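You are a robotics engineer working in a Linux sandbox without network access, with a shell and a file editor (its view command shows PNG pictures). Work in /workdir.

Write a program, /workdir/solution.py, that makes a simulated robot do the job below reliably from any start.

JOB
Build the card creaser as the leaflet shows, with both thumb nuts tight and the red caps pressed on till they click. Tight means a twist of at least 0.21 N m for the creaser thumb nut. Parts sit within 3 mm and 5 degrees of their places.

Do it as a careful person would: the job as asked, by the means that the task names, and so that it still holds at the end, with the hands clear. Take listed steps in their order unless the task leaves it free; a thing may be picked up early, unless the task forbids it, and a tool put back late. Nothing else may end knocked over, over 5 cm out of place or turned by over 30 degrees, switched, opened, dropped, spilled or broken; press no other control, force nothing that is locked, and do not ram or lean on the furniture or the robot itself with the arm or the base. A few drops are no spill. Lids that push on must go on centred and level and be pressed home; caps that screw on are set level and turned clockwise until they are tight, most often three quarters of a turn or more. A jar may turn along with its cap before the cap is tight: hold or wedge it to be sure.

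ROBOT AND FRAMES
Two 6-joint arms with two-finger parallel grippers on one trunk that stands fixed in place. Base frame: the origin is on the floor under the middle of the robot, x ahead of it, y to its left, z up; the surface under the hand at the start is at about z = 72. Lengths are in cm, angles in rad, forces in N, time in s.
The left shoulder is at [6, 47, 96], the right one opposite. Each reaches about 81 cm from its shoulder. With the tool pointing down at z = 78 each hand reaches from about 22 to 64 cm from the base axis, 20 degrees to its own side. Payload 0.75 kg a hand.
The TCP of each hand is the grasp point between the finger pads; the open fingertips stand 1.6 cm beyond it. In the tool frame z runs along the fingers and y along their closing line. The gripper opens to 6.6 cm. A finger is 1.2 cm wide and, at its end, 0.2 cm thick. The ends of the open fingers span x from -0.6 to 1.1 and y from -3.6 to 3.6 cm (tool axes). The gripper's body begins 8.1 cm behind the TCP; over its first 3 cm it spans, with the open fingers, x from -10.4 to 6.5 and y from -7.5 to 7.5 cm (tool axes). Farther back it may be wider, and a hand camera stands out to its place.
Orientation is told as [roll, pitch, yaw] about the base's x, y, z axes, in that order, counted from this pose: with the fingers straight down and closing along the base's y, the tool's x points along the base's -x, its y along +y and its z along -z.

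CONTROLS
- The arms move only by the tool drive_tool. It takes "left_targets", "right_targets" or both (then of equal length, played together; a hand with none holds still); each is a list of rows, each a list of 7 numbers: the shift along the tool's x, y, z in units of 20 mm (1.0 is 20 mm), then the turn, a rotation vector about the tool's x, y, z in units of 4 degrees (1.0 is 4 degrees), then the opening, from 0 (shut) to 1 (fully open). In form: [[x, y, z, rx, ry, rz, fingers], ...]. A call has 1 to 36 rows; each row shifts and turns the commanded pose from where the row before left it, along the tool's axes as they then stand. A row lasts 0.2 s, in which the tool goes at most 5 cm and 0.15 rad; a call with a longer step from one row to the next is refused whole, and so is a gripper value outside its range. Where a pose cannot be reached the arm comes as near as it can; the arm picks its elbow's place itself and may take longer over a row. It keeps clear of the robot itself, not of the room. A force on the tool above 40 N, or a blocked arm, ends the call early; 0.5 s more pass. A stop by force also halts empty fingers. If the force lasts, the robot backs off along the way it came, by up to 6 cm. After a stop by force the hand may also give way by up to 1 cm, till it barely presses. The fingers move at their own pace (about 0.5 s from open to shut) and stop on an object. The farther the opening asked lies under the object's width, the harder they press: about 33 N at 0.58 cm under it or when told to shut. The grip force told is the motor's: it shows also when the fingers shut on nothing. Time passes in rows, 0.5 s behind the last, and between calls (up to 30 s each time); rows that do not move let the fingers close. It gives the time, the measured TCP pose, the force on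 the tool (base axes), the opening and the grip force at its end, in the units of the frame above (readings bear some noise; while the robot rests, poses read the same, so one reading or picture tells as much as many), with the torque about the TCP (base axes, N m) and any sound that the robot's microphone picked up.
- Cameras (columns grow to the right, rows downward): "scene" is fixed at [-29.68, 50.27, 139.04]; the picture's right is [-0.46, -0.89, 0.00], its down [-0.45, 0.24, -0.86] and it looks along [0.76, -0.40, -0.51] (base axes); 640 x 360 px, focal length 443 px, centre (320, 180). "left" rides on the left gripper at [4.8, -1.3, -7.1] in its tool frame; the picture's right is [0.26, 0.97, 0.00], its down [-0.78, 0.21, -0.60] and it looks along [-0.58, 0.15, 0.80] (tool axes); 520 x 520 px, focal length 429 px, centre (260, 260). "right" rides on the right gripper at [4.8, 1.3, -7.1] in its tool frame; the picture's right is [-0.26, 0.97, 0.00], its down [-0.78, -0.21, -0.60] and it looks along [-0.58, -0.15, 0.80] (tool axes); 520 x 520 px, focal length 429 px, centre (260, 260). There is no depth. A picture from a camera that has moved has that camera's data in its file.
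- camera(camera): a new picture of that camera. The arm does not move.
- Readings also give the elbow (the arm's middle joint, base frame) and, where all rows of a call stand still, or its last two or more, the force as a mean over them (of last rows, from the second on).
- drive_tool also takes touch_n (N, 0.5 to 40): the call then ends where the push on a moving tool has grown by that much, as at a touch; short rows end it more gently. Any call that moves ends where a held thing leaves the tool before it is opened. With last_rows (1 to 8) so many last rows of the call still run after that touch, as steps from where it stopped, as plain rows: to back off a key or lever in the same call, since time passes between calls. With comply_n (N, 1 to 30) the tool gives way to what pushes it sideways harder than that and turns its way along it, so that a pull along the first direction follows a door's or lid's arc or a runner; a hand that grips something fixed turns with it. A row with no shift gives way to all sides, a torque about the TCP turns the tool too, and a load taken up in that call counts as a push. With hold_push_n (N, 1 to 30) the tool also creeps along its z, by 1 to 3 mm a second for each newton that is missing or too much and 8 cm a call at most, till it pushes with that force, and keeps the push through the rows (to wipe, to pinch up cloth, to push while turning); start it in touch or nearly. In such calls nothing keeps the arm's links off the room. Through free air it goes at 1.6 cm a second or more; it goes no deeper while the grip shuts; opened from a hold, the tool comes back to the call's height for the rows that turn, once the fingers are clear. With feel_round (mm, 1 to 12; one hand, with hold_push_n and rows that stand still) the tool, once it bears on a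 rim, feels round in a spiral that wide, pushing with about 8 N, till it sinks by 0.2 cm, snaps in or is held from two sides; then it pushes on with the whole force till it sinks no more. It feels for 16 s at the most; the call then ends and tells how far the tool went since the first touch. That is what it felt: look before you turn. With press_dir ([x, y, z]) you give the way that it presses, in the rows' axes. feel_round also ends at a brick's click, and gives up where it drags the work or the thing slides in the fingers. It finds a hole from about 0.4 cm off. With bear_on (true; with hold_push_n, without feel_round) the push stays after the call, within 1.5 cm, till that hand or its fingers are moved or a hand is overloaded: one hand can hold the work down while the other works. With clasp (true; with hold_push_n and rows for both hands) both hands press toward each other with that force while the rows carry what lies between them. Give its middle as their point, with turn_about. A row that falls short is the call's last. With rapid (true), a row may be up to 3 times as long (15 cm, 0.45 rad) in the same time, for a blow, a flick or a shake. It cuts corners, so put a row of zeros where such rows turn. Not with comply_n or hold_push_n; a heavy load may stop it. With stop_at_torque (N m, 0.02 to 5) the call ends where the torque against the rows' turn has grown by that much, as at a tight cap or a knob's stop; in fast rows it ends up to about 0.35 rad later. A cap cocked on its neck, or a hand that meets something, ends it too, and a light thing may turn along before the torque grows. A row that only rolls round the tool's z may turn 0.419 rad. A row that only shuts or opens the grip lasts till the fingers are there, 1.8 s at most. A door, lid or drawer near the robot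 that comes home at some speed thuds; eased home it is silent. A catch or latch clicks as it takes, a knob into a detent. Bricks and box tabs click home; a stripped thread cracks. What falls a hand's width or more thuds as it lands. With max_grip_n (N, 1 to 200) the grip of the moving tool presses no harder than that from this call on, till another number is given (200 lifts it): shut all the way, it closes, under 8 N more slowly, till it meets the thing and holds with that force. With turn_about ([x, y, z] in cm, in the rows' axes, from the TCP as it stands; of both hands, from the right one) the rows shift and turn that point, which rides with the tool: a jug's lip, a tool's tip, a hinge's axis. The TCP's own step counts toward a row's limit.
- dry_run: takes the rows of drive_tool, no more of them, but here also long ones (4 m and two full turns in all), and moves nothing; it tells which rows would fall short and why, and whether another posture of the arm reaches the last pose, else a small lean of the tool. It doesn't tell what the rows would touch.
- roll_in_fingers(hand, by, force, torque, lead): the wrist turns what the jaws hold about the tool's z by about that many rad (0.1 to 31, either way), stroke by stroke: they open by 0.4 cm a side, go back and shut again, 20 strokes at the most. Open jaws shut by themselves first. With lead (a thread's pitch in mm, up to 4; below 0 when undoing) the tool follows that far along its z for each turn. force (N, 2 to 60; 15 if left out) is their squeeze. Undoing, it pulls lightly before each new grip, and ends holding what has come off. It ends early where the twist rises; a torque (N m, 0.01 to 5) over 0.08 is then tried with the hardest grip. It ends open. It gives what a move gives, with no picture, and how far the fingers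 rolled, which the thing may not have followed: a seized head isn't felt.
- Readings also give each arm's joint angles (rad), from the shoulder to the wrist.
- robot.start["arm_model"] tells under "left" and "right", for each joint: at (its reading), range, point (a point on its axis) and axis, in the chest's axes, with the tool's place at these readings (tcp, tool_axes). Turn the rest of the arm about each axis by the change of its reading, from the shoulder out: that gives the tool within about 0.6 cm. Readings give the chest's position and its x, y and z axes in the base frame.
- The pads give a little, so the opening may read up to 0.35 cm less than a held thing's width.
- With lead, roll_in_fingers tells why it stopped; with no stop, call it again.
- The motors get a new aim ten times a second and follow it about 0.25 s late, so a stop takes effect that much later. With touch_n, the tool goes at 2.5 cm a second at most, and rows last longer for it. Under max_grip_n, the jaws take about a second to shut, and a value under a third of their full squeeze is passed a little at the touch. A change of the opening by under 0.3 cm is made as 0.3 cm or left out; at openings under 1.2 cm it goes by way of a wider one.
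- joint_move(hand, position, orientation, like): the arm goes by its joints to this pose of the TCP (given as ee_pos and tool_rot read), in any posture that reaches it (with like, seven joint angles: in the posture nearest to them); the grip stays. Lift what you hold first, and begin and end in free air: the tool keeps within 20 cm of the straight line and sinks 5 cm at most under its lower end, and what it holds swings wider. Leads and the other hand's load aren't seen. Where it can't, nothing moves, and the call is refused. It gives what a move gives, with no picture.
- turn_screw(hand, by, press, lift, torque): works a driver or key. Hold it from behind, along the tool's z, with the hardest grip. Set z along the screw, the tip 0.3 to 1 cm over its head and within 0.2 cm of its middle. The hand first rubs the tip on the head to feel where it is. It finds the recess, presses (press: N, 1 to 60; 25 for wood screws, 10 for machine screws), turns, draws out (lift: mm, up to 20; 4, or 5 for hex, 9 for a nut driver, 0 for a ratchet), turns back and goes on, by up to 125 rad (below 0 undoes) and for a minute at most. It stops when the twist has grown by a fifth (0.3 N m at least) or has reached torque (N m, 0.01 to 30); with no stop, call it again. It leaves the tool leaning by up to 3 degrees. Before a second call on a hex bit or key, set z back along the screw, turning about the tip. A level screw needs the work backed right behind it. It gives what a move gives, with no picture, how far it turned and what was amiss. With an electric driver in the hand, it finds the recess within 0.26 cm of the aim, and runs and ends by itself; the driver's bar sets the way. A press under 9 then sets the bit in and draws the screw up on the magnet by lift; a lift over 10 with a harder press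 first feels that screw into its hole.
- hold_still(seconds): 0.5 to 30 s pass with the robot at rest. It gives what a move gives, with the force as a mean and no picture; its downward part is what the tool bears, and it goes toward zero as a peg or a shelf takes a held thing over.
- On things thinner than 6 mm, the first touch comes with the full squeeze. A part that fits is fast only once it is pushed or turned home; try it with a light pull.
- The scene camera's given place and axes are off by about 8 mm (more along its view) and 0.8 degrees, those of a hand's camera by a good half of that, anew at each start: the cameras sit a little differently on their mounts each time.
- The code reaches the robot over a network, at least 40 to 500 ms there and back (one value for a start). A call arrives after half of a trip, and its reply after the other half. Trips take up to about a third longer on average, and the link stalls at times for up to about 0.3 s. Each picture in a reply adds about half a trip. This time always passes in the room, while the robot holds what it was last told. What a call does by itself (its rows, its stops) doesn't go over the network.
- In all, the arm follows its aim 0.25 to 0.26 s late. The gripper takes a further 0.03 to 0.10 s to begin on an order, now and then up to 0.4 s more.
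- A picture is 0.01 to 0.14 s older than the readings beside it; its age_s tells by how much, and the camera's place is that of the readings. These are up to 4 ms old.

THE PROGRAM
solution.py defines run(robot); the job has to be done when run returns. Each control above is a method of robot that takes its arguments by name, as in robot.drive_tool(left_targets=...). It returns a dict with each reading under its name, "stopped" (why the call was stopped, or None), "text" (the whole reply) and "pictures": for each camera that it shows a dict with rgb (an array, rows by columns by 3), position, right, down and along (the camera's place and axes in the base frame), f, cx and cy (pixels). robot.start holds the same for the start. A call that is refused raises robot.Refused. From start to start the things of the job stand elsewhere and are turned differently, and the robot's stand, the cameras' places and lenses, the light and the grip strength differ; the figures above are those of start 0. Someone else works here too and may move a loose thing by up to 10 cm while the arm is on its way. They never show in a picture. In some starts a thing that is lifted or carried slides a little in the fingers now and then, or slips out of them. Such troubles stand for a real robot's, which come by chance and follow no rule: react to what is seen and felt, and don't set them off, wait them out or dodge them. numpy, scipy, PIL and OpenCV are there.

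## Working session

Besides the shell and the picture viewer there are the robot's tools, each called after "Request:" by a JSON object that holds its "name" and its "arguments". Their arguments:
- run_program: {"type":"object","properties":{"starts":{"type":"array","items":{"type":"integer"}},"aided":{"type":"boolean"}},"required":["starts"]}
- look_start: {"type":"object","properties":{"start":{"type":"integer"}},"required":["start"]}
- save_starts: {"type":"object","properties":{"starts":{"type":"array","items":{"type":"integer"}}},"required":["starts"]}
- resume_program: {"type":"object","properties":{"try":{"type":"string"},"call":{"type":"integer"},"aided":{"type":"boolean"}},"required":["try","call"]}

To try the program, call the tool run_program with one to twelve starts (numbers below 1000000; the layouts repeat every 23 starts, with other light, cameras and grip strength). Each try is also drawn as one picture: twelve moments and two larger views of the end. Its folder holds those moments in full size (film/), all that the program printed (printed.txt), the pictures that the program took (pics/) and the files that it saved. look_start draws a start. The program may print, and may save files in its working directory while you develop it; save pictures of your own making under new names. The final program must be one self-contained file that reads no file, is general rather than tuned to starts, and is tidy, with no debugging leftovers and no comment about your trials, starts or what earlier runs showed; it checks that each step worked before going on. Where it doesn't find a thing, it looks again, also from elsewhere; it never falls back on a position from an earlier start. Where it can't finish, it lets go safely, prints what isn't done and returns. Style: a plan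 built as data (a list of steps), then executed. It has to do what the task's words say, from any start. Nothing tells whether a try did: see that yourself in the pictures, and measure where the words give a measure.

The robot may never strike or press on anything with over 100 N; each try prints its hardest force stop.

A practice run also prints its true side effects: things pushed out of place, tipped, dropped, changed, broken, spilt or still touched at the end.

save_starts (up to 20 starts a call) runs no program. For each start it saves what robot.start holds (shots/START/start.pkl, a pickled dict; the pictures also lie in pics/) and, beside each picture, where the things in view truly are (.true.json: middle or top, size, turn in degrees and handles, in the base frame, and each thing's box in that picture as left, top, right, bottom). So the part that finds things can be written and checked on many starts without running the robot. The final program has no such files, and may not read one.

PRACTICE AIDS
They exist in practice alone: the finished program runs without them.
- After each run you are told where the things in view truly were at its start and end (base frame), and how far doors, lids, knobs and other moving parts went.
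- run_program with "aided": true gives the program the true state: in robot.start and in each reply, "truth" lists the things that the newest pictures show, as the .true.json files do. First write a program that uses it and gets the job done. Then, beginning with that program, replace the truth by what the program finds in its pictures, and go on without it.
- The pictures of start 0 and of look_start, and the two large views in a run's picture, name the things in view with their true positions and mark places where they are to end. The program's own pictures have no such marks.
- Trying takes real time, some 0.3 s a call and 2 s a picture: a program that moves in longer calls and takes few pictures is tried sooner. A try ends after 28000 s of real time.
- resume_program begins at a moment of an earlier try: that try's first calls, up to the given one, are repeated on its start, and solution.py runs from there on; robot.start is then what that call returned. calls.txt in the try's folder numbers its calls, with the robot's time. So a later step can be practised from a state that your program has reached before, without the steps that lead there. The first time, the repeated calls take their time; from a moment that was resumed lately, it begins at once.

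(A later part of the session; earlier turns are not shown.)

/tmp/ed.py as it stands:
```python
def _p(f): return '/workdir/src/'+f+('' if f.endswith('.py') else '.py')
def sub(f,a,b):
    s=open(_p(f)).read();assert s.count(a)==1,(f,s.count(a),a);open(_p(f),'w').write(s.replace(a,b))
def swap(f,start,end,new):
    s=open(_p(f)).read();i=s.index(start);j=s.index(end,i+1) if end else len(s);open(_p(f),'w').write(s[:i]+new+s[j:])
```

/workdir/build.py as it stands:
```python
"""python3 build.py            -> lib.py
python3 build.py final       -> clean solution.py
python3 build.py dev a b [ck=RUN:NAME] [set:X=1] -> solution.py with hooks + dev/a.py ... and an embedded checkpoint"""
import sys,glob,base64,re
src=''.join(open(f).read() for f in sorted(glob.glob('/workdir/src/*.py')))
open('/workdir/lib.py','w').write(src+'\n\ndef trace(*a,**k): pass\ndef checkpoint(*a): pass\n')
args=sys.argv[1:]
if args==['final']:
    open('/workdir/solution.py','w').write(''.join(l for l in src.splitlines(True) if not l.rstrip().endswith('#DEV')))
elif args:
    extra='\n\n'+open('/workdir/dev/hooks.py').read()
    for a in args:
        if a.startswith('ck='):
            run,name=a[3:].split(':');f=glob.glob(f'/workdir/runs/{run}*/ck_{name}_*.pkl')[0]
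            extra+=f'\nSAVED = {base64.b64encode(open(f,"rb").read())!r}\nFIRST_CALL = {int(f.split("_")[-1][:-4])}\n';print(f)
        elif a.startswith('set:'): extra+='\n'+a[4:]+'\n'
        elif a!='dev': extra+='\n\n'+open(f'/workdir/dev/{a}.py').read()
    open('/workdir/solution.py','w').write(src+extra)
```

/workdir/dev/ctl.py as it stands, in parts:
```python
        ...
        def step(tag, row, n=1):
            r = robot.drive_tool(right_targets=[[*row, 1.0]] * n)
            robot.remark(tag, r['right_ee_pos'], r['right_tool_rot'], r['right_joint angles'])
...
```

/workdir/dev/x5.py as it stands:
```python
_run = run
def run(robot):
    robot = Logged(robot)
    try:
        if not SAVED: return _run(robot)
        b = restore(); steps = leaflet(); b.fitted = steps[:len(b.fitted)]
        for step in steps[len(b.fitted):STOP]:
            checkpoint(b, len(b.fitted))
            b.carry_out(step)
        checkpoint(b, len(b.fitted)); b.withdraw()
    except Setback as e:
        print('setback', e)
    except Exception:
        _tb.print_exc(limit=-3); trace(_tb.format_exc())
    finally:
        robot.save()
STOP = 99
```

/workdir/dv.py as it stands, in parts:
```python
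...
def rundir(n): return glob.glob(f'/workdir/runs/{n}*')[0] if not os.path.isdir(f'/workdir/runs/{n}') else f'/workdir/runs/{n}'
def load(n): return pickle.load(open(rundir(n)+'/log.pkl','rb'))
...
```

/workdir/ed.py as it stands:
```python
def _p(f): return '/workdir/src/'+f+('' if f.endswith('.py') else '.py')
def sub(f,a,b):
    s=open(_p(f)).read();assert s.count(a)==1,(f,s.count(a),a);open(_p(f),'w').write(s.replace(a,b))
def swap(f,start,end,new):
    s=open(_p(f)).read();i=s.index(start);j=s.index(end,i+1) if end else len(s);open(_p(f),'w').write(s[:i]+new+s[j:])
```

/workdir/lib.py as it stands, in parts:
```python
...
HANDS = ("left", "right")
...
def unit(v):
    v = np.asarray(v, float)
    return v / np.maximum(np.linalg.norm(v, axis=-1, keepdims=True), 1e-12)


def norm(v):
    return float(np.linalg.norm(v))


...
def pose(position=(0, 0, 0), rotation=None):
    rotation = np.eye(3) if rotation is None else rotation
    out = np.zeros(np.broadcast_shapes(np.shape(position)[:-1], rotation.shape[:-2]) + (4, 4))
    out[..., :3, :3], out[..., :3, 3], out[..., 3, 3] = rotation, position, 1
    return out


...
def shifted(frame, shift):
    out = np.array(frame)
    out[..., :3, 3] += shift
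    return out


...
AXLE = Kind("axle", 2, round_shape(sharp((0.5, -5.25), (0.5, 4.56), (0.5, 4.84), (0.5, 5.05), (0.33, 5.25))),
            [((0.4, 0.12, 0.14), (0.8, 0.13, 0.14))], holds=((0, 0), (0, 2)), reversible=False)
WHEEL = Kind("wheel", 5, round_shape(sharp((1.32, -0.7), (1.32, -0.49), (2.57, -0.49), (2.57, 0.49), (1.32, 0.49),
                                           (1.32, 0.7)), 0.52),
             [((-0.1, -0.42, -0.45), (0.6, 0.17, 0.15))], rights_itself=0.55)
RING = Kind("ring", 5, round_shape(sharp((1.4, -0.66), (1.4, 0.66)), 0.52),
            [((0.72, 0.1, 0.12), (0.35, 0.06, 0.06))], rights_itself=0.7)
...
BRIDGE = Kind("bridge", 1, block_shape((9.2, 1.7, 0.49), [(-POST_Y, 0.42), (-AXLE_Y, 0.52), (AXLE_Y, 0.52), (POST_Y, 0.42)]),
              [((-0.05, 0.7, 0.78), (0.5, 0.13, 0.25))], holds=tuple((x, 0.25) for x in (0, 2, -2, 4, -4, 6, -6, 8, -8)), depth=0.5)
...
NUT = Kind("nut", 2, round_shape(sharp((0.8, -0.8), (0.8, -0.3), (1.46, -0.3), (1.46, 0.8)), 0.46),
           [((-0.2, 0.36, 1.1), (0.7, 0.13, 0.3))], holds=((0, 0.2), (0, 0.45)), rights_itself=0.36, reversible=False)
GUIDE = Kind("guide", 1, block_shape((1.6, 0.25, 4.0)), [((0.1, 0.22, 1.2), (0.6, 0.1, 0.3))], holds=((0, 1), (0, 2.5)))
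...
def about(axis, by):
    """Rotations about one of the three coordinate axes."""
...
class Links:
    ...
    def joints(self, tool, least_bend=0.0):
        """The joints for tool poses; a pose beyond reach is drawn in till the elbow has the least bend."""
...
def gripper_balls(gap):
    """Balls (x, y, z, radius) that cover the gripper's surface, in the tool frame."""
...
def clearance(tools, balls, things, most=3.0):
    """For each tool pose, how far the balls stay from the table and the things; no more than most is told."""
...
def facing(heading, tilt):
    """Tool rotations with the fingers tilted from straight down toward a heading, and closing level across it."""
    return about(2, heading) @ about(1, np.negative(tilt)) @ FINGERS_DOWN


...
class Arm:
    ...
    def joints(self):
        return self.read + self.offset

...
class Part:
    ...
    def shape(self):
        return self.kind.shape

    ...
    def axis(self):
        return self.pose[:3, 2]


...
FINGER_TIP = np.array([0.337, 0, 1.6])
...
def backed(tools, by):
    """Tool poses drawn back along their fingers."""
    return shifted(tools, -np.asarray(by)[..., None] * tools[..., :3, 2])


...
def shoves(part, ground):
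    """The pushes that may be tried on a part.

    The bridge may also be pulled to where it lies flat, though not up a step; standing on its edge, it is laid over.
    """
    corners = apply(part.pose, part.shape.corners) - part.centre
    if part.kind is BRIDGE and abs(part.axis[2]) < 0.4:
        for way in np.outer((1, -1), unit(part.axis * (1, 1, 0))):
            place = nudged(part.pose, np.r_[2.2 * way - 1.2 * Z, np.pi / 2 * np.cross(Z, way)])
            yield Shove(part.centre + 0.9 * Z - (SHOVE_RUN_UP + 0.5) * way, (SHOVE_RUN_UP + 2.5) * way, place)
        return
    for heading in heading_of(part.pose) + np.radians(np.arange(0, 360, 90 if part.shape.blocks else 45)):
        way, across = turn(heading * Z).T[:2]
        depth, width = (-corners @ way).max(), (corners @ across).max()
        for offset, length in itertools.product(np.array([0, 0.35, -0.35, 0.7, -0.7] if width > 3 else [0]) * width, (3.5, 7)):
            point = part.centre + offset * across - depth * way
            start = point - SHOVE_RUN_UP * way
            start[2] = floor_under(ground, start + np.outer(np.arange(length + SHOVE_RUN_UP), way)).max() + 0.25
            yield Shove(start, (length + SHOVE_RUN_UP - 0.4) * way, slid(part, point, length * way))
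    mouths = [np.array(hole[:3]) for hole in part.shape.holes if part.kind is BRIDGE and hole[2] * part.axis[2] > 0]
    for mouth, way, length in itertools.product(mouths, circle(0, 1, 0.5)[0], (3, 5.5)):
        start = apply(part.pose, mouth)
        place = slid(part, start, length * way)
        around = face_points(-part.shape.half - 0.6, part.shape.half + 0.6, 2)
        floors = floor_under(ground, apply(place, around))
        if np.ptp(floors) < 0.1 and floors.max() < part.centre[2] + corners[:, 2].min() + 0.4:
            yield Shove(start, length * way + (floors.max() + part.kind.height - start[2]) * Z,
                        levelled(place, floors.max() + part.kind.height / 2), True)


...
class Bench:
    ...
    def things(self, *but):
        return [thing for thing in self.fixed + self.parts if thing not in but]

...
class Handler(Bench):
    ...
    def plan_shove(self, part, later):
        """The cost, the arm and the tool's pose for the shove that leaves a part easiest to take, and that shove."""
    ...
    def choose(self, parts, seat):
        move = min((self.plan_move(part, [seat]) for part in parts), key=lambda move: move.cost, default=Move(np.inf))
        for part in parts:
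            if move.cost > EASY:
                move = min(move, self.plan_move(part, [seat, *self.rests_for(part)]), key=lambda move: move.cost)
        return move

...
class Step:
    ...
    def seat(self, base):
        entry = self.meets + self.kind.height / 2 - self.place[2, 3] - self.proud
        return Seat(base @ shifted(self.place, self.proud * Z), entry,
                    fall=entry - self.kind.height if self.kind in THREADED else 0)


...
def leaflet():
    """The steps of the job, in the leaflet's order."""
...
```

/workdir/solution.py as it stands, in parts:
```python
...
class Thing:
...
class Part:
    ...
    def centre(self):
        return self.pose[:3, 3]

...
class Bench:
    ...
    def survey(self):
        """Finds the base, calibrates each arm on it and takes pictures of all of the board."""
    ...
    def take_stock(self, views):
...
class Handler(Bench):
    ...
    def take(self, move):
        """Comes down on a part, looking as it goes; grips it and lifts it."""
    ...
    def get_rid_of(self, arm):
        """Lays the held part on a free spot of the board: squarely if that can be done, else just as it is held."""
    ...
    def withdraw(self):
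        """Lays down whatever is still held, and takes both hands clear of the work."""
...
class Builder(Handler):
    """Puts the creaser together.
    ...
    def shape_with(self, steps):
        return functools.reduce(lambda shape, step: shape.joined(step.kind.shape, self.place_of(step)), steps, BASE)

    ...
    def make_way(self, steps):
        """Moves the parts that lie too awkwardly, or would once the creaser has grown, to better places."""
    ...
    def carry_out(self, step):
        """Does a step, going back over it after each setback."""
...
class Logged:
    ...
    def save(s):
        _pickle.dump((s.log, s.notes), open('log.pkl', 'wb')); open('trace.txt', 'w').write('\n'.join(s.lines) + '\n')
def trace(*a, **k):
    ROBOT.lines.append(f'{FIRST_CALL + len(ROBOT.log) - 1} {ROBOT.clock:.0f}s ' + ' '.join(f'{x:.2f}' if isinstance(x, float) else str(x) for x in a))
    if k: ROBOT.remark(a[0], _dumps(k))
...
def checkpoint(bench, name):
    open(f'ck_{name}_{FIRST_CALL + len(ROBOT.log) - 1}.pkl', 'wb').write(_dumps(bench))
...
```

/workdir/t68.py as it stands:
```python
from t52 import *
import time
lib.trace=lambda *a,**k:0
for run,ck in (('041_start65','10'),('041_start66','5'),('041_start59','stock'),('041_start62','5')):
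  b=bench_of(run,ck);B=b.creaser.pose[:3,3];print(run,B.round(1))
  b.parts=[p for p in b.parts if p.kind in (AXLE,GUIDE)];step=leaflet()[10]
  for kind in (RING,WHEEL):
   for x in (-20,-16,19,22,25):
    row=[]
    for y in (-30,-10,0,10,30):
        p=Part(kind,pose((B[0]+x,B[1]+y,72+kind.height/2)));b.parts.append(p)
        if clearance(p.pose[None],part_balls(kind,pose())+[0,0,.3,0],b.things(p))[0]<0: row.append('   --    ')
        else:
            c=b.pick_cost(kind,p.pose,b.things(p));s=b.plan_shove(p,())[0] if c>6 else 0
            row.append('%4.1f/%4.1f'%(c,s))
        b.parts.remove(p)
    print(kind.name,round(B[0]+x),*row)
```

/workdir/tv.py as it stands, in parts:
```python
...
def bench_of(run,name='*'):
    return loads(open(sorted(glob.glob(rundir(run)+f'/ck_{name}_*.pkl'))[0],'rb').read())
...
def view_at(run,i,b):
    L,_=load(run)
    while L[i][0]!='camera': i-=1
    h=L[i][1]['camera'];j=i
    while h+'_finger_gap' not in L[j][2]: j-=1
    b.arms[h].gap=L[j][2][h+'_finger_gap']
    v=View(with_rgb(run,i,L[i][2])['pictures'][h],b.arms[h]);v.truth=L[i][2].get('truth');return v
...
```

```bash
cd /workdir && cat src/d_links.py; sed -n 1,46p src/d_room.py; for r in runs/03[7-9]_* runs/04[01]_*; do ./tr.sh $r/trace.txt 2>/dev/null | grep -A3 "isn't where it was" | grep -E "search .*array" | head -1 | sed "s|^|${r: -11} |" | cut -c1-100; done
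```

```text
# ---------------------------------------------------------------- the arm's geometry

TOOL_IN_WRIST = np.array([-Z, Y, X]).T
JOINT_AXES, MOTORS = (2, 1, 1, 0, 1, 0), [0, 1, 3, 4, 5, 6]


def about(axis, by):
    """Rotations about one of the three coordinate axes."""
    i, j = (axis + 1) % 3, (axis + 2) % 3
    out = np.zeros(np.shape(by) + (3, 3))
    out[..., axis, axis], out[..., i, i], out[..., j, j] = 1, np.cos(by), np.cos(by)
    out[..., j, i], out[..., i, j] = np.sin(by), -np.sin(by)
    return out


class Links:
    """One arm's kinematics. Its joints are counted from the arm stretched out level along x, elbow up."""
    LOW = np.array([-2.0, -2.4, 0.45, -1.9, 0.25, -2.95])
    HIGH = np.array([2.0, -0.2, 2.5, 1.9, 2.1, 2.95])

    def __init__(self, model, chest):
        shoulder, elbow, wrist = np.array(model["point"])[[1, 3, 5]]
        self.shoulder = shoulder + chest
        self.lengths = norm(elbow - shoulder), norm(wrist - elbow), norm(model["tcp"] - wrist)
        tool = pose(np.add(model["tcp"], chest), Rotation.from_matrix(np.transpose(model["tool_axes"])).as_matrix())
        joints = self.joints(tool)
        self.signs = np.sign((self.jacobian(joints)[3:].T * np.array(model["axis"])[MOTORS]).sum(1))
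        self.zeros = joints - self.signs * np.array(model["at"])[MOTORS]

    def from_readings(self, angles, position):
        """The joints that the motors' angles tell, refined by the tool's more finely read position."""
        joints = self.zeros + self.signs * np.array(angles)[MOTORS]
        return joints + np.linalg.pinv(self.jacobian(joints)[:3]) @ (position - self.tool(joints)[:3, 3])

    def jacobian(self, joints):
        here, *moved = self.tool(joints + 1e-5 * np.eye(7, 6, -1))
        return np.array([difference(frame, here) for frame in moved]).T / 1e-5

    def tool(self, joints):
        rotation, place = np.eye(3), self.shoulder
        for k, length in enumerate((0, self.lengths[0], self.lengths[1], 0, 0, self.lengths[2])):
            rotation = rotation @ about(JOINT_AXES[k], joints[..., k])
            place = place + length * rotation[..., 0]
        return pose(place, rotation @ TOOL_IN_WRIST)

    def joints(self, tool, least_bend=0.0):
        """The joints for tool poses; a pose beyond reach is drawn in till the elbow has the least bend."""
        upper, fore, hand = self.lengths
        link = tool[..., :3, :3] @ TOOL_IN_WRIST.T
        x, y, z = np.moveaxis(tool[..., :3, 3] - hand * link[..., 0] - self.shoulder, -1, 0)
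        bend = np.arccos(np.clip((x * x + y * y + z * z - upper ** 2 - fore ** 2) / (2 * upper * fore), -1, 1))
        bend = np.maximum(bend, least_bend)
        pitch = -np.arctan2(z, np.hypot(x, y)) - np.arctan2(fore * np.sin(bend), upper + fore * np.cos(bend))
        swing = np.arctan2(y, x)
        m = about(1, -pitch - bend) @ about(2, -swing) @ link
        return np.stack([swing, pitch, bend, np.arctan2(m[..., 1, 0], -m[..., 2, 0]),
                         np.arccos(np.clip(m[..., 0, 0], -1, 1)), np.arctan2(m[..., 0, 1], m[..., 0, 2])], -1)

    def strain(self, joints):
        """How awkward postures are: near 0 when easy, infinite beyond the joints' range."""
        room = np.minimum(joints - self.LOW, self.HIGH - joints)
        cost = (np.maximum(0.3 - room, 0) ** 2).sum(-1) / 0.09 + 0.2 * joints[..., 3] ** 2 + 0.03 * joints[..., 5] ** 2
        return np.where((room > 0).all(-1), cost, np.inf)


# ---------------------------------------------------------------- the gripper and the room it needs

OPEN_GAP = 6.6
FINGERS_DOWN = np.diag([-1.0, 1.0, -1.0])
FINGER_SECTIONS = ((1.6, 0.337, 0.5, -0.007, 0.164), (-4.0, -0.14, 2.06, 0.56, 2.68), (-5.6, 0, 2.8, 0.7, 3.4),
                   (-7.8, 0, 2.6, 0.7, 3.6))
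GRIPPER_BLOCKS = (((-2.6, -7.5, -10.2), (2.6, 7.5, -7.8)), ((-10.4, -2.3, -13.5), (-5.0, 2.3, -9.3)),
                  ((2.6, -2.2, -9.5), (6.4, 2.2, -7.1)), ((-5.0, -2.5, -20.0), (3.0, 2.5, -10.2)))


@dataclass(eq=False)
class Thing:
    shape: Shape
    pose: np.ndarray


def finger_section(gap, side, z, middle, half, inner, outer):
    return [(middle + way * half, side * (gap / 2 + y), z) for way in (-1, 1) for y in (inner, outer)]


def finger_corners(gap, side, sections=2):
    """The corners of a finger in the tool frame: four at its tip, then four at each section further back."""
    return np.array([corner for section in FINGER_SECTIONS[:sections] for corner in finger_section(gap, side, *section)])


def face_points(low, high, spacing):
    grid = np.array(list(itertools.product(*(np.linspace(a, b, int((b - a) / spacing) + 2) for a, b in zip(low, high)))))
    return grid[(np.isclose(grid, low) | np.isclose(grid, high)).any(1)]


@functools.cache
def gripper_balls(gap):
    """Balls (x, y, z, radius) that cover the gripper's surface, in the tool frame."""
    balls, sections = [], np.array(FINGER_SECTIONS[::-1])
    for z, side in itertools.product((1.6, 1.2, 0.7, 0.1, -0.6, -1.4, -2.2, -3.1, -4, -4.8, -5.6, -6.6), (1, -1)):
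        corners = np.array(finger_section(gap, side, *(np.interp(z, sections[:, 0], c) for c in sections.T)))
        rim = np.unique(face_points(corners.min(0), corners.max(0), 0.9), axis=0)
        balls.append(np.c_[rim, np.full(len(rim), 0.05 * (1.6 - z))])
    for low, high in GRIPPER_BLOCKS:
        faces = face_points(low, high, 1.3 if high[2] > -8 else 2.2)
        balls.append(np.c_[faces, np.full(len(faces), 0.6 if high[2] > -8 else 1.0)])
    return np.vstack(balls)


037_start50 478 1024s search ring [((1.06), array([33.74, 21.47, 73.84]))]
037_start53 165 376s search ring [((1.05), array([30.21, 3.96, 73.77]))]
037_start54 419 1064s search ring [((1.01), array([62.63, 18.73, 73.78]))]
037_start55 1072 2469s search nut [((0.51), array([45.02, -2.4 , 73.97]))]
037_start57 1109 2627s search cap [((0.71), array([50.63, -27.28, 74.24]))]
041_start58 495 1189s search ring [((0.99), array([24.48, 2.59, 73.74]))]
041_start61 498 1256s search wheel [((0.9), array([51.19, 5.78, 73.91]))]
041_start62 232 560s search ring [((1.03), array([32.86, 29.57, 73.75]))]
041_start65 613 1582s search ring [((0.71), array([48.51, -46.02, 74.43]))]
041_start66 102 231s search ring [((0.98), array([59.03, 10.54, 73.91]))]
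041_start68 153 348s search ring [((1.02), array([45.93, 32.95, 73.77]))]
041_start69 207 480s search ring [((1.02), array([39.68, -35.7 , 73.67]))]
```

```bash
cd /workdir && export OMP_NUM_THREADS=1; python3 - <<'EOF'
from t52 import *
b=bench_of('041_start65','10');a=b.arms['right'];print(a.links.lengths,a.links.zeros,a.links.signs,a.offset)
import pickle
s=pickle.load(open(sorted(glob.glob('shots/*/start.pkl'))[0],'rb'));print(np.round(s['arm_model']['right']['range'],2).tolist())
m=9
for run in sorted(os.path.basename(r) for r in glob.glob('runs/04[01]_*'))+sorted(os.path.basename(r) for r in glob.glob('runs/037_*')):
    L,_=load(run);e=[]
    for c in L:
        for h in HANDS:
            if h+'_joint angles' in c[2]: e.append(b.arms[h].links.zeros[2]+b.arms[h].links.signs[2]*c[2][h+'_joint angles'][3])
    print(run[-2:],round(min(e),2),sum(any('out of reach' in k for k in c[2]) for c in L),end=' | ')
print(RING.shape.holes)
EOF
```

```text
(30.586519906651688, 30.00653428838459, 19.97246604703585) [ 0.    -1.375 -0.195 -0.    -0.001  0.001] [1. 1. 1. 1. 1. 1.] [ 0.035  0.004 -0.004 -0.068 -0.002 -0.02 ]
[[-3.05, 3.05], [-1.82, 1.22], [0.0, 0.0], [0.03, 3.11], [-3.05, 3.05], [-1.83, 2.2], [-3.05, 3.05]]
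46 0.24 1 | 58 0.49 0 | 59 0.12 0 | 60 0.49 0 | 61 0.49 0 | 62 0.53 0 | 63 0.52 0 | 64 0.51 0 | 65 0.51 0 | 66 0.33 0 | 67 0.54 0 | 68 0.51 0 | 69 0.47 0 | 46 0.49 0 | 47 0.51 0 | 48 0.55 1 | 49 0.5 0 | 50 0.46 0 | 51 0.48 0 | 52 0.11 0 | 53 0.46 0 | 54 0.38 0 | 55 0.35 0 | 56 0.51 0 | 57 0.45 0 | [(0, 0, -0.66, 0.52), (0, 0, 0.66, 0.52)]
```

```bash
cd /workdir && export OMP_NUM_THREADS=1 && cat > t69.py <<'EOF'
from t52 import *
b=bench_of('041_start65','10');a=b.arms['right'];L=a.links
b.parts=[p for p in b.parts if p.kind in (AXLE,GUIDE)]
for c in ((65,-8,72.66),(65.2,-4.2,72.66)):
  c=np.array(c);r=c-L.shoulder;h=np.arctan2(r[1],r[0]);print(norm(r[:2]))
  for dh in (0,-.3,.3):
   for t in (30,35,40,45,50,55):
    for z,d in ((0.3,0.35),):
        tool=backed(pose(c+z*Z,facing(h+dh,np.radians(t)))@pose(-FINGER_TIP),-d)
        j=L.joints(np.array([tool,backed(tool,-.5),shifted(tool,4*Z)]))
        B=gripper_balls(4.6)
        print(dh,t,j[:,2].round(2),j[:,4].round(2),clearance(tool[None],B[B[:,2]>0],b.things()).round(2),clearance(tool[None],B[B[:,2]<=0],b.things()).round(2))
EOF
python3 t69.py
```

```text
70.7248188403477
0 30 [0.05 0.   0.16] [0.95 0.97 0.96] [0.41] [0.02]
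0 35 [0.45 0.4  0.48] [0.64 0.66 0.69] [0.39] [1.09]
0 40 [0.62 0.58 0.65] [0.45 0.46 0.5 ] [0.37] [1.66]
0 45 [0.74 0.7  0.78] [0.27 0.29 0.33] [0.36] [0.78]
0 50 [0.83 0.79 0.87] [0.11 0.13 0.16] [0.35] [-0.12]
0 55 [0.9  0.86 0.95] [0.04 0.02 0.01] [0.35] [-1.02]
-0.3 30 [0. 0. 0.] [1.01 1.   1.07] [0.41] [0.15]
-0.3 35 [0.34 0.28 0.38] [0.75 0.77 0.79] [0.39] [1.39]
-0.3 40 [0.53 0.49 0.57] [0.57 0.58 0.61] [0.37] [1.66]
-0.3 45 [0.66 0.62 0.7 ] [0.44 0.45 0.48] [0.36] [0.78]
-0.3 50 [0.75 0.72 0.8 ] [0.35 0.35 0.38] [0.35] [-0.12]
-0.3 55 [0.82 0.79 0.87] [0.32 0.32 0.33] [0.35] [-1.02]
0.3 30 [0. 0. 0.] [1.01 1.   1.07] [0.41] [0.29]
0.3 35 [0.34 0.28 0.38] [0.75 0.77 0.79] [0.39] [1.1]
0.3 40 [0.53 0.49 0.57] [0.57 0.58 0.61] [0.37] [1.61]
0.3 45 [0.66 0.62 0.7 ] [0.44 0.45 0.48] [0.36] [0.78]
0.3 50 [0.75 0.72 0.8 ] [0.35 0.35 0.38] [0.35] [-0.12]
0.3 55 [0.82 0.79 0.87] [0.32 0.32 0.33] [0.35] [-0.87]
73.05121491118406
0 30 [0. 0. 0.] [0.98 0.97 1.04] [0.41] [-0.22]
0 35 [0. 0. 0.] [0.87 0.86 0.94] [0.39] [0.83]
0 40 [0.27 0.16 0.34] [0.63 0.67 0.66] [0.37] [1.66]
0 45 [0.49 0.43 0.54] [0.41 0.43 0.45] [0.36] [0.78]
0 50 [0.62 0.57 0.67] [0.23 0.25 0.27] [0.35] [-0.12]
0 55 [0.71 0.66 0.76] [0.07 0.09 0.11] [0.35] [-1.02]
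-0.3 30 [0. 0. 0.] [1.01 1.01 1.07] [0.41] [-0.14]
-0.3 35 [0. 0. 0.] [0.92 0.91 0.98] [0.39] [1.08]
-0.3 40 [0.   0.   0.14] [0.82 0.82 0.82] [0.37] [1.66]
-0.3 45 [0.36 0.28 0.43] [0.57 0.6  0.6 ] [0.36] [0.78]
-0.3 50 [0.51 0.45 0.57] [0.43 0.45 0.46] [0.35] [-0.12]
-0.3 55 [0.61 0.56 0.67] [0.35 0.36 0.37] [0.35] [-1.02]
0.3 30 [0. 0. 0.] [1.01 1.01 1.07] [0.41] [0.07]
0.3 35 [0. 0. 0.] [0.92 0.91 0.98] [0.39] [0.56]
0.3 40 [0.   0.   0.14] [0.82 0.82 0.82] [0.37] [1.04]
0.3 45 [0.36 0.28 0.43] [0.57 0.6  0.6 ] [0.36] [0.82]
0.3 50 [0.51 0.45 0.57] [0.43 0.45 0.46] [0.35] [-0.05]
0.3 55 [0.61 0.56 0.67] [0.35 0.36 0.37] [0.35] [-0.35]
```

```bash
cd /workdir && export OMP_NUM_THREADS=1 && cat > /tmp/e76.py <<'EOF'
from ed import *
sub('d_links','HIGH = np.array([2.0, -0.2,','HIGH = np.array([2.0, -0.175,')
sub('i_plan','''    mouths = [np.array(hole[:3]) for hole in part.shape.holes if part.kind is BRIDGE and hole[2] * part.axis[2] > 0]
''','''    hookable = part.kind is BRIDGE or part.kind in (WHEEL, RING, NUT) and abs(part.axis[2]) > 0.98
    mouths = [np.array(hole[:3]) for hole in part.shape.holes if hookable and hole[2] * part.axis[2] > 0]
''')
sub('i_plan','''    The bridge may also be pulled to where it lies flat, though not up a step; standing on its edge, it is laid over.
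''','''    One with a hole may also be pulled to where it lies flat, though not up a step. A bridge on its edge is laid over.
''')
sub('i_plan','part.kind in (WHEEL, RING, NUT) and','part.kind in (WHEEL, RING) and')
EOF
cd /tmp && python3 e76.py && cd /workdir && python3 build.py && grep -n "def levelled" -A4 src/a_geom.py && python3 t68.py | grep -E "start|^ring (59|6|7)|^wheel 6"; python3 - <<'EOF'
from t52 import *
lib.trace=lambda *a,**k:0
b=bench_of('041_start65','10');b.parts=[p for p in b.parts if p.kind is not RING]
p=Part(RING,pose((65.0,-4.0,72.66)));b.parts.append(p);r=b.plan_shove(p,());print(r[0],r[3:] and (r[3].way.round(1),r[3].hooked,r[3].place[:3,3].round(1)))
b=bench_of('041_start68','14');b.parts=[p for p in b.parts if p.kind is not BRIDGE]
p=Part(BRIDGE,pose((49.9,3,74.9),about(2,np.pi/2+.15)@about(0,np.pi/2)));b.parts.append(p);print(p.axis,b.choose([p],leaflet()[14].seat(b.creaser.pose)).cost);r=b.plan_shove(p,());print(r[0],r[3:] and (r[3].start,r[3].way.round(1),r[3].hooked,r[3].place.round(1)))
EOF
```

```text
92:def levelled(frame, z):
93-    return pose((*frame[:2, 3], z), turn(heading_of(frame) * Z))
94-
95-
96-def spun(frame, by):
041_start65 [40.1 -8.  75. ]
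ring 59  0.3/ 0.0  0.3/ 0.0  1.1/ 0.0  inf/ 2.6  1.2/ 0.0
ring 62  0.2/ 0.0  0.5/ 0.0  1.5/ 0.0  inf/ inf  inf/ inf
ring 65  0.7/ 0.0  1.2/ 0.0  2.1/ 0.0  inf/ inf    --    
wheel 62  0.1/ 0.0  0.5/ 0.0  1.5/ 0.0  inf/ inf  inf/ inf
wheel 65  0.7/ 0.0  1.1/ 0.0  2.1/ 0.0    --        --    
041_start66 [45.9 -3.1 75. ]
ring 65  1.1/ 0.0  2.0/ 0.0  inf/ inf  inf/ 3.4  1.0/ 0.0
ring 68  1.1/ 0.0  inf/ 2.7  inf/ inf  inf/ inf  3.3/ 0.0
ring 71  1.4/ 0.0  inf/ inf  inf/ inf  inf/ inf  inf/ inf
wheel 65    --        --        --        --        --    
wheel 68  1.1/ 0.0  inf/ 3.5  inf/ inf  inf/ inf  inf/ 2.2
041_start59 [ 45. -13.  75.]
ring 64  0.3/ 0.0  0.4/ 0.0  1.5/ 0.0  inf/ inf  1.5/ 0.0
ring 67  0.4/ 0.0  0.8/ 0.0  1.7/ 0.0  inf/ inf  inf/ inf
ring 70  1.4/ 0.0  1.5/ 0.0  inf/ inf  inf/ inf  inf/ inf
wheel 64    --        --        --        --        --    
wheel 67  0.4/ 0.0  0.6/ 0.0  1.7/ 0.0  inf/ inf  inf/ inf
041_start62 [35.7 12.1 75. ]
ring 61  1.1/ 0.0  2.1/ 0.0  1.2/ 0.0  4.1/ 0.0  inf/ inf
wheel 61  1.0/ 0.0  2.1/ 0.0  1.1/ 0.0    --        --    
inf ()
[0.989 0.149 0.   ] inf
1.6758678724580696 (array([47.824,  2.686, 75.8  ]), array([4.1, 0.6, 0. ]), False, array([[-0.1,  1. , -0. , 52.1],
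       [ 1. ,  0.1, -0. ,  3.3],
       [ 0. , -0. , -1. , 73.7],
       [ 0. ,  0. ,  0. ,  1. ]]))
```

```bash
cd /workdir && export OMP_NUM_THREADS=1 && python3 - <<'EOF'
from t52 import *
b=bench_of('041_start65','10');b.parts=[p for p in b.parts if p.kind is not RING];L=b.arms['right'].links
c=np.array((65.0,-4.0,73.32));r=c-L.shoulder;h=np.arctan2(r[1],r[0]);print(norm(r[:2]))
for t in (45,48,50,52,55):
  for dh in (0,.13,.26):
    tool=pose(c,facing(h+dh,np.radians(t)))@pose(-FINGER_TIP-.42*X);w=-3*unit(r*(1,1,0))
    j=L.joints(np.array([tool,shifted(tool,w),shifted(tool,4.5*Z)]))
    print(t,dh,j[:,1].round(2),j[:,2].round(2),j[:,4].round(2),clearance(shifted(np.array([tool,shifted(tool,w)]),.3*Z),gripper_balls(0),b.things(),1).round(2))
EOF
```

```text
73.00684899377592
45 0 [-0.13 -0.28 -0.23] [0.5  0.81 0.55] [0.41 0.25 0.47] [-1.17 -1.28]
45 0.13 [-0.12 -0.27 -0.22] [0.48 0.79 0.53] [0.45 0.29 0.5 ] [-1.52 -1.24]
45 0.26 [-0.09 -0.25 -0.19] [0.41 0.75 0.47] [0.53 0.38 0.58] [-1.33 -1.26]
48 0 [-0.16 -0.29 -0.26] [0.59 0.86 0.63] [0.3  0.16 0.36] [-1.21 -1.36]
48 0.13 [-0.15 -0.28 -0.25] [0.57 0.85 0.62] [0.34 0.21 0.39] [-1.37 -1.31]
48 0.26 [-0.12 -0.26 -0.22] [0.51 0.81 0.56] [0.44 0.32 0.48] [-1.34 -1.33]
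50 0 [-0.17 -0.29 -0.27] [0.64 0.9  0.68] [0.23 0.09 0.29] [-1.27 -1.43]
50 0.13 [-0.16 -0.29 -0.26] [0.62 0.88 0.67] [0.28 0.17 0.33] [-1.51 -1.3 ]
50 0.26 [-0.14 -0.27 -0.24] [0.56 0.84 0.61] [0.39 0.3  0.43] [-1.43 -1.32]
52 0 [-0.18 -0.3  -0.28] [0.68 0.93 0.73] [0.17 0.03 0.22] [-1.29 -1.44]
52 0.13 [-0.17 -0.29 -0.28] [0.66 0.91 0.71] [0.23 0.14 0.27] [-1.62 -1.3 ]
52 0.26 [-0.15 -0.27 -0.25] [0.6  0.87 0.66] [0.35 0.28 0.38] [-1.48 -1.3 ]
55 0 [-0.19 -0.3  -0.3 ] [0.73 0.97 0.78] [0.07 0.06 0.12] [-1.28 -1.34]
55 0.13 [-0.18 -0.29 -0.29] [0.71 0.95 0.77] [0.16 0.15 0.2 ] [-1.69 -1.28]
55 0.26 [-0.16 -0.27 -0.26] [0.66 0.91 0.72] [0.31 0.28 0.33] [-1.46 -1.23]
```

```bash
cd /workdir && export OMP_NUM_THREADS=1 && cat > t70.py <<'EOF'
"""take_stock on recorded survey views vs. the checkpoint's parts"""
from t52 import *
from multiprocessing import Pool
import time
def one(run):
    lib.trace=lambda *a,**k:0
    f=sorted(glob.glob(rundir(run)+'/ck_stock_*.pkl'))[0];n=int(f.split('_')[-1][:-4])
    b=bench_of(run,'stock');old=list(b.parts);L,_=load(run)
    calls=[i for i in range(n+1) if L[i][0]=='camera'][2:][-24:]
    V=[view_at(run,i,b) for i in calls];b.parts=[];t=time.time();b.take_stock(V);out=[]
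    for p in old:
        q=min([q for q in b.parts if q.kind is p.kind],key=lambda q:norm(q.centre-p.centre),default=None)
        if q is None or norm(q.centre-p.centre)>.4 or abs(q.axis@p.axis)<.95: out.append((p.kind.name,p.centre.round(1).tolist(),round(p.score,2),q and (q.centre.round(1).tolist(),round(q.score,2))))
    return run[-2:],len(old),len(b.parts),round(time.time()-t),out
if __name__=='__main__':
  with Pool(2) as p:
    for r in p.imap(one,sorted(os.path.basename(r) for r in glob.glob('runs/041_*')+glob.glob('runs/037_*'))): print(*r)
EOF
python3 t70.py; python3 build.py final && python3 -m pyflakes solution.py; wc solution.py; grep -n "trace\|checkpoint\|DEV" solution.py; awk 'length>140' solution.py | wc -l
```

```text
46 20 20 9 []
47 20 20 9 []
48 20 20 9 []
49 20 20 8 []
50 20 20 8 []
51 20 20 8 []
52 20 20 8 []
53 20 20 9 []
54 20 20 14 []
55 20 20 11 []
56 20 20 8 []
57 20 20 10 []
58 20 20 8 []
59 20 20 8 []
60 20 20 8 []
61 20 20 8 []
62 20 20 17 []
63 20 20 8 []
64 20 20 23 []
65 20 20 9 []
66 20 20 8 []
67 20 20 8 []
68 20 20 13 []
69 20 20 10 []
  2160  13706 112673 solution.py
1
python3.13: No module named pyflakes
```

```bash
cd /workdir && cat build.py; ls *.py | tr '\n' ' '; cat x5.py src/x5.py exp/x5.py 2>/dev/null; awk 'length>140' solution.py
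```

```text
"""python3 build.py            -> lib.py
python3 build.py final       -> clean solution.py
python3 build.py dev a b [ck=RUN:NAME] [set:X=1] -> solution.py with hooks + dev/a.py ... and an embedded checkpoint"""
import sys,glob,base64,re
src=''.join(open(f).read() for f in sorted(glob.glob('/workdir/src/*.py')))
open('/workdir/lib.py','w').write(src+'\n\ndef trace(*a,**k): pass\ndef checkpoint(*a): pass\n')
args=sys.argv[1:]
if args==['final']:
    open('/workdir/solution.py','w').write(''.join(l for l in src.splitlines(True) if not l.rstrip().endswith('#DEV')))
elif args:
    extra='\n\n'+open('/workdir/dev/hooks.py').read()
    for a in args:
        if a.startswith('ck='):
            run,name=a[3:].split(':');f=glob.glob(f'/workdir/runs/{run}*/ck_{name}_*.pkl')[0]
            extra+=f'\nSAVED = {base64.b64encode(open(f,"rb").read())!r}\nFIRST_CALL = {int(f.split("_")[-1][:-4])}\n';print(f)
        elif a.startswith('set:'): extra+='\n'+a[4:]+'\n'
        elif a!='dev': extra+='\n\n'+open(f'/workdir/dev/{a}.py').read()
    open('/workdir/solution.py','w').write(src+extra)
build.py dv.py ed.py exp_lib.py fit0.py kin.py lib.py mont.py plot.py shp.py solution.py sv.py t1.py t10.py t11.py t12.py t13.py t14.py t15.py t16.py t17.py t18.py t19.py t2.py t20.py t21.py t22.py t23.py t24.py t25.py t26.py t27.py t28.py t29.py t3.py t30.py t31.py t32.py t33.py t34.py t35.py t36.py t37.py t38.py t39.py t4.py t40.py t41.py t42.py t43.py t44.py t45.py t46.py t47.py t48.py t49.py t5.py t50.py t51.py t52.py t53.py t54.py t55.py t56.py t57.py t58.py t59.py t6.py t60.py t61.py t62.py t63.py t64.py t65.py t66.py t67.py t68.py t69.py t7.py t70.py t7b.py t8.py tv.py             if norm(moved) > 1 or angle(part.axis, pick.frame[:3, 2]) > 0.2 or part.kind.shape.blocks and angle(part.pose[:3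, 0], pick.frame[:3, 0]) > 0.1:
```

```bash
cd /workdir && cat dev/x5.py; echo ------; cat dev/hooks.py; ls dev
```

```text
_run = run
def run(robot):
    robot = Logged(robot)
    try:
        if not SAVED: return _run(robot)
        b = restore(); steps = leaflet(); b.fitted = steps[:len(b.fitted)]
        for step in steps[len(b.fitted):STOP]:
            checkpoint(b, len(b.fitted))
            b.carry_out(step)
        checkpoint(b, len(b.fitted)); b.withdraw()
    except Setback as e:
        print('setback', e)
    except Exception:
        _tb.print_exc(limit=-3); trace(_tb.format_exc())
    finally:
        robot.save()
STOP = 99
------
import pickle as _pickle, time as _time, sys as _sys, io as _io, base64 as _b64, traceback as _tb
np.set_printoptions(precision=2, suppress=True, linewidth=250)
SAVED, FIRST_CALL, ROBOT = None, 0, None
def _strip(r):
    r = dict(r)
    if 'pictures' in r:
        r['pictures'] = {h: {k: v for k, v in p.items() if k != 'rgb'} for h, p in r['pictures'].items()}
    return r
class Logged:
    def __init__(s, robot):
        global ROBOT
        ROBOT = s
        s._r = robot; s.start = robot.start; s.Refused = robot.Refused; s.log = [('start', {}, _strip(robot.start))]; s.notes = []; s.lines = []; s.clock = 0
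    def __getattr__(s, name):
        if name.startswith('_'): raise AttributeError(name)
        def call(**k):
            try: r = getattr(s._r, name)(**k)
            except s.Refused as e:
                s.log.append((name, k, {'refused': str(e)})); raise
            s.log.append((name, k, _strip(r))); s.clock = r.get('clock', s.clock)
            if r.get('stopped') or any('heard' in key or 'reach' in key for key in r):
                trace('!', name, r.get('stopped'), [str(r[key])[:70] for key in r if 'heard' in key or 'reach' in key])
            return r
        return call
    def remark(s, *a): s.notes.append((len(s.log) - 1, *a))
    def save(s):
        _pickle.dump((s.log, s.notes), open('log.pkl', 'wb')); open('trace.txt', 'w').write('\n'.join(s.lines) + '\n')
def trace(*a, **k):
    ROBOT.lines.append(f'{FIRST_CALL + len(ROBOT.log) - 1} {ROBOT.clock:.0f}s ' + ' '.join(f'{x:.2f}' if isinstance(x, float) else str(x) for x in a))
    if k: ROBOT.remark(a[0], _dumps(k))
def _dumps(thing):
    names = {id(v): n for n, v in globals().items() if isinstance(v, (Kind, Shape)) or (callable(v) and getattr(v, '__module__', None) == Arm.__module__)}
    names[id(ROBOT)] = 'ROBOT'
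    class P(_pickle.Pickler):
        def persistent_id(s, o):
            if isinstance(o, View): return 'None'
            return names.get(id(o))
    f = _io.BytesIO(); P(f).dump(thing); return f.getvalue()
def checkpoint(bench, name):
    open(f'ck_{name}_{FIRST_CALL + len(ROBOT.log) - 1}.pkl', 'wb').write(_dumps(bench))
def restore():
    class U(_pickle.Unpickler):
        def persistent_load(s, n): return globals().get(n)
    bench = U(_io.BytesIO(_b64.b64decode(SAVED))).load()
    bench.sightings = []
    for arm in bench.arms.values(): arm.snapped = False
    if not hasattr(bench, 'placed'): bench.placed = None
    if not hasattr(bench, 'fitted'):
        bench.tried, bench.fitted, bench.leans = [], leaflet()[:bench.done], {1: 0 * X, -1: 0 * X}
        bench.fixed.append(Thing(PLATFORM, pose())); bench.remodel()
    return bench
ctl.py
hooks.py
survey.py
x1.py
x10.py
x11.py
x12.py
x13.py
x2.py
x3.py
x4.py
x5.py
x6.py
x7.py
x8.py
x9.py
```

```bash
cd /workdir && cat > dev/x14.py <<'EOF'
def run(robot):
    robot = Logged(robot)
    try:
        steps, b = leaflet(), Builder(robot)
        b.take_stock(b.survey()); checkpoint(b, 'stock')
        b.make_way(steps); checkpoint(b, 'way')
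        ghost = Thing(b.shape_with(steps[:-1]), b.creaser.pose); b.fixed.append(ghost)
        try: b.carry_out(steps[-1]); print('guide done', robot.clock)
        except Setback as e: print('guide failed', e)
        b.fixed.remove(ghost); checkpoint(b, 'guide')
        if robot.clock < 600:
            try:
                b.tried = []
                move = b.choose([p for p in b.parts if p.kind is AXLE], steps[0].seat(b.creaser.pose))
                b.take(move); b.get_rid_of(move.arm); move.part.score = 0; trace('== laid down', move.part.centre, move.part.axis)
                other = [p for p in b.parts if p.kind is AXLE and p is not move.part][0]
                b.parts.remove(other); b.fixed.append(Thing(AXLE.shape, other.pose))
                globals()['ATTEMPTS'] = 4
                b.carry_out(steps[0]); print('axle done', robot.clock)
            except Setback as e: print('axle failed', e)
        b.withdraw()
    except Setback as e:
        print('setback', e)
    except Exception:
        _tb.print_exc(limit=-3); trace(_tb.format_exc())
    finally:
        robot.save()
EOF
python3 build.py dev x14 && python3 -c "import ast;ast.parse(open('solution.py').read())" && cp -r src /tmp/src_042
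```

```text
(no output)
```

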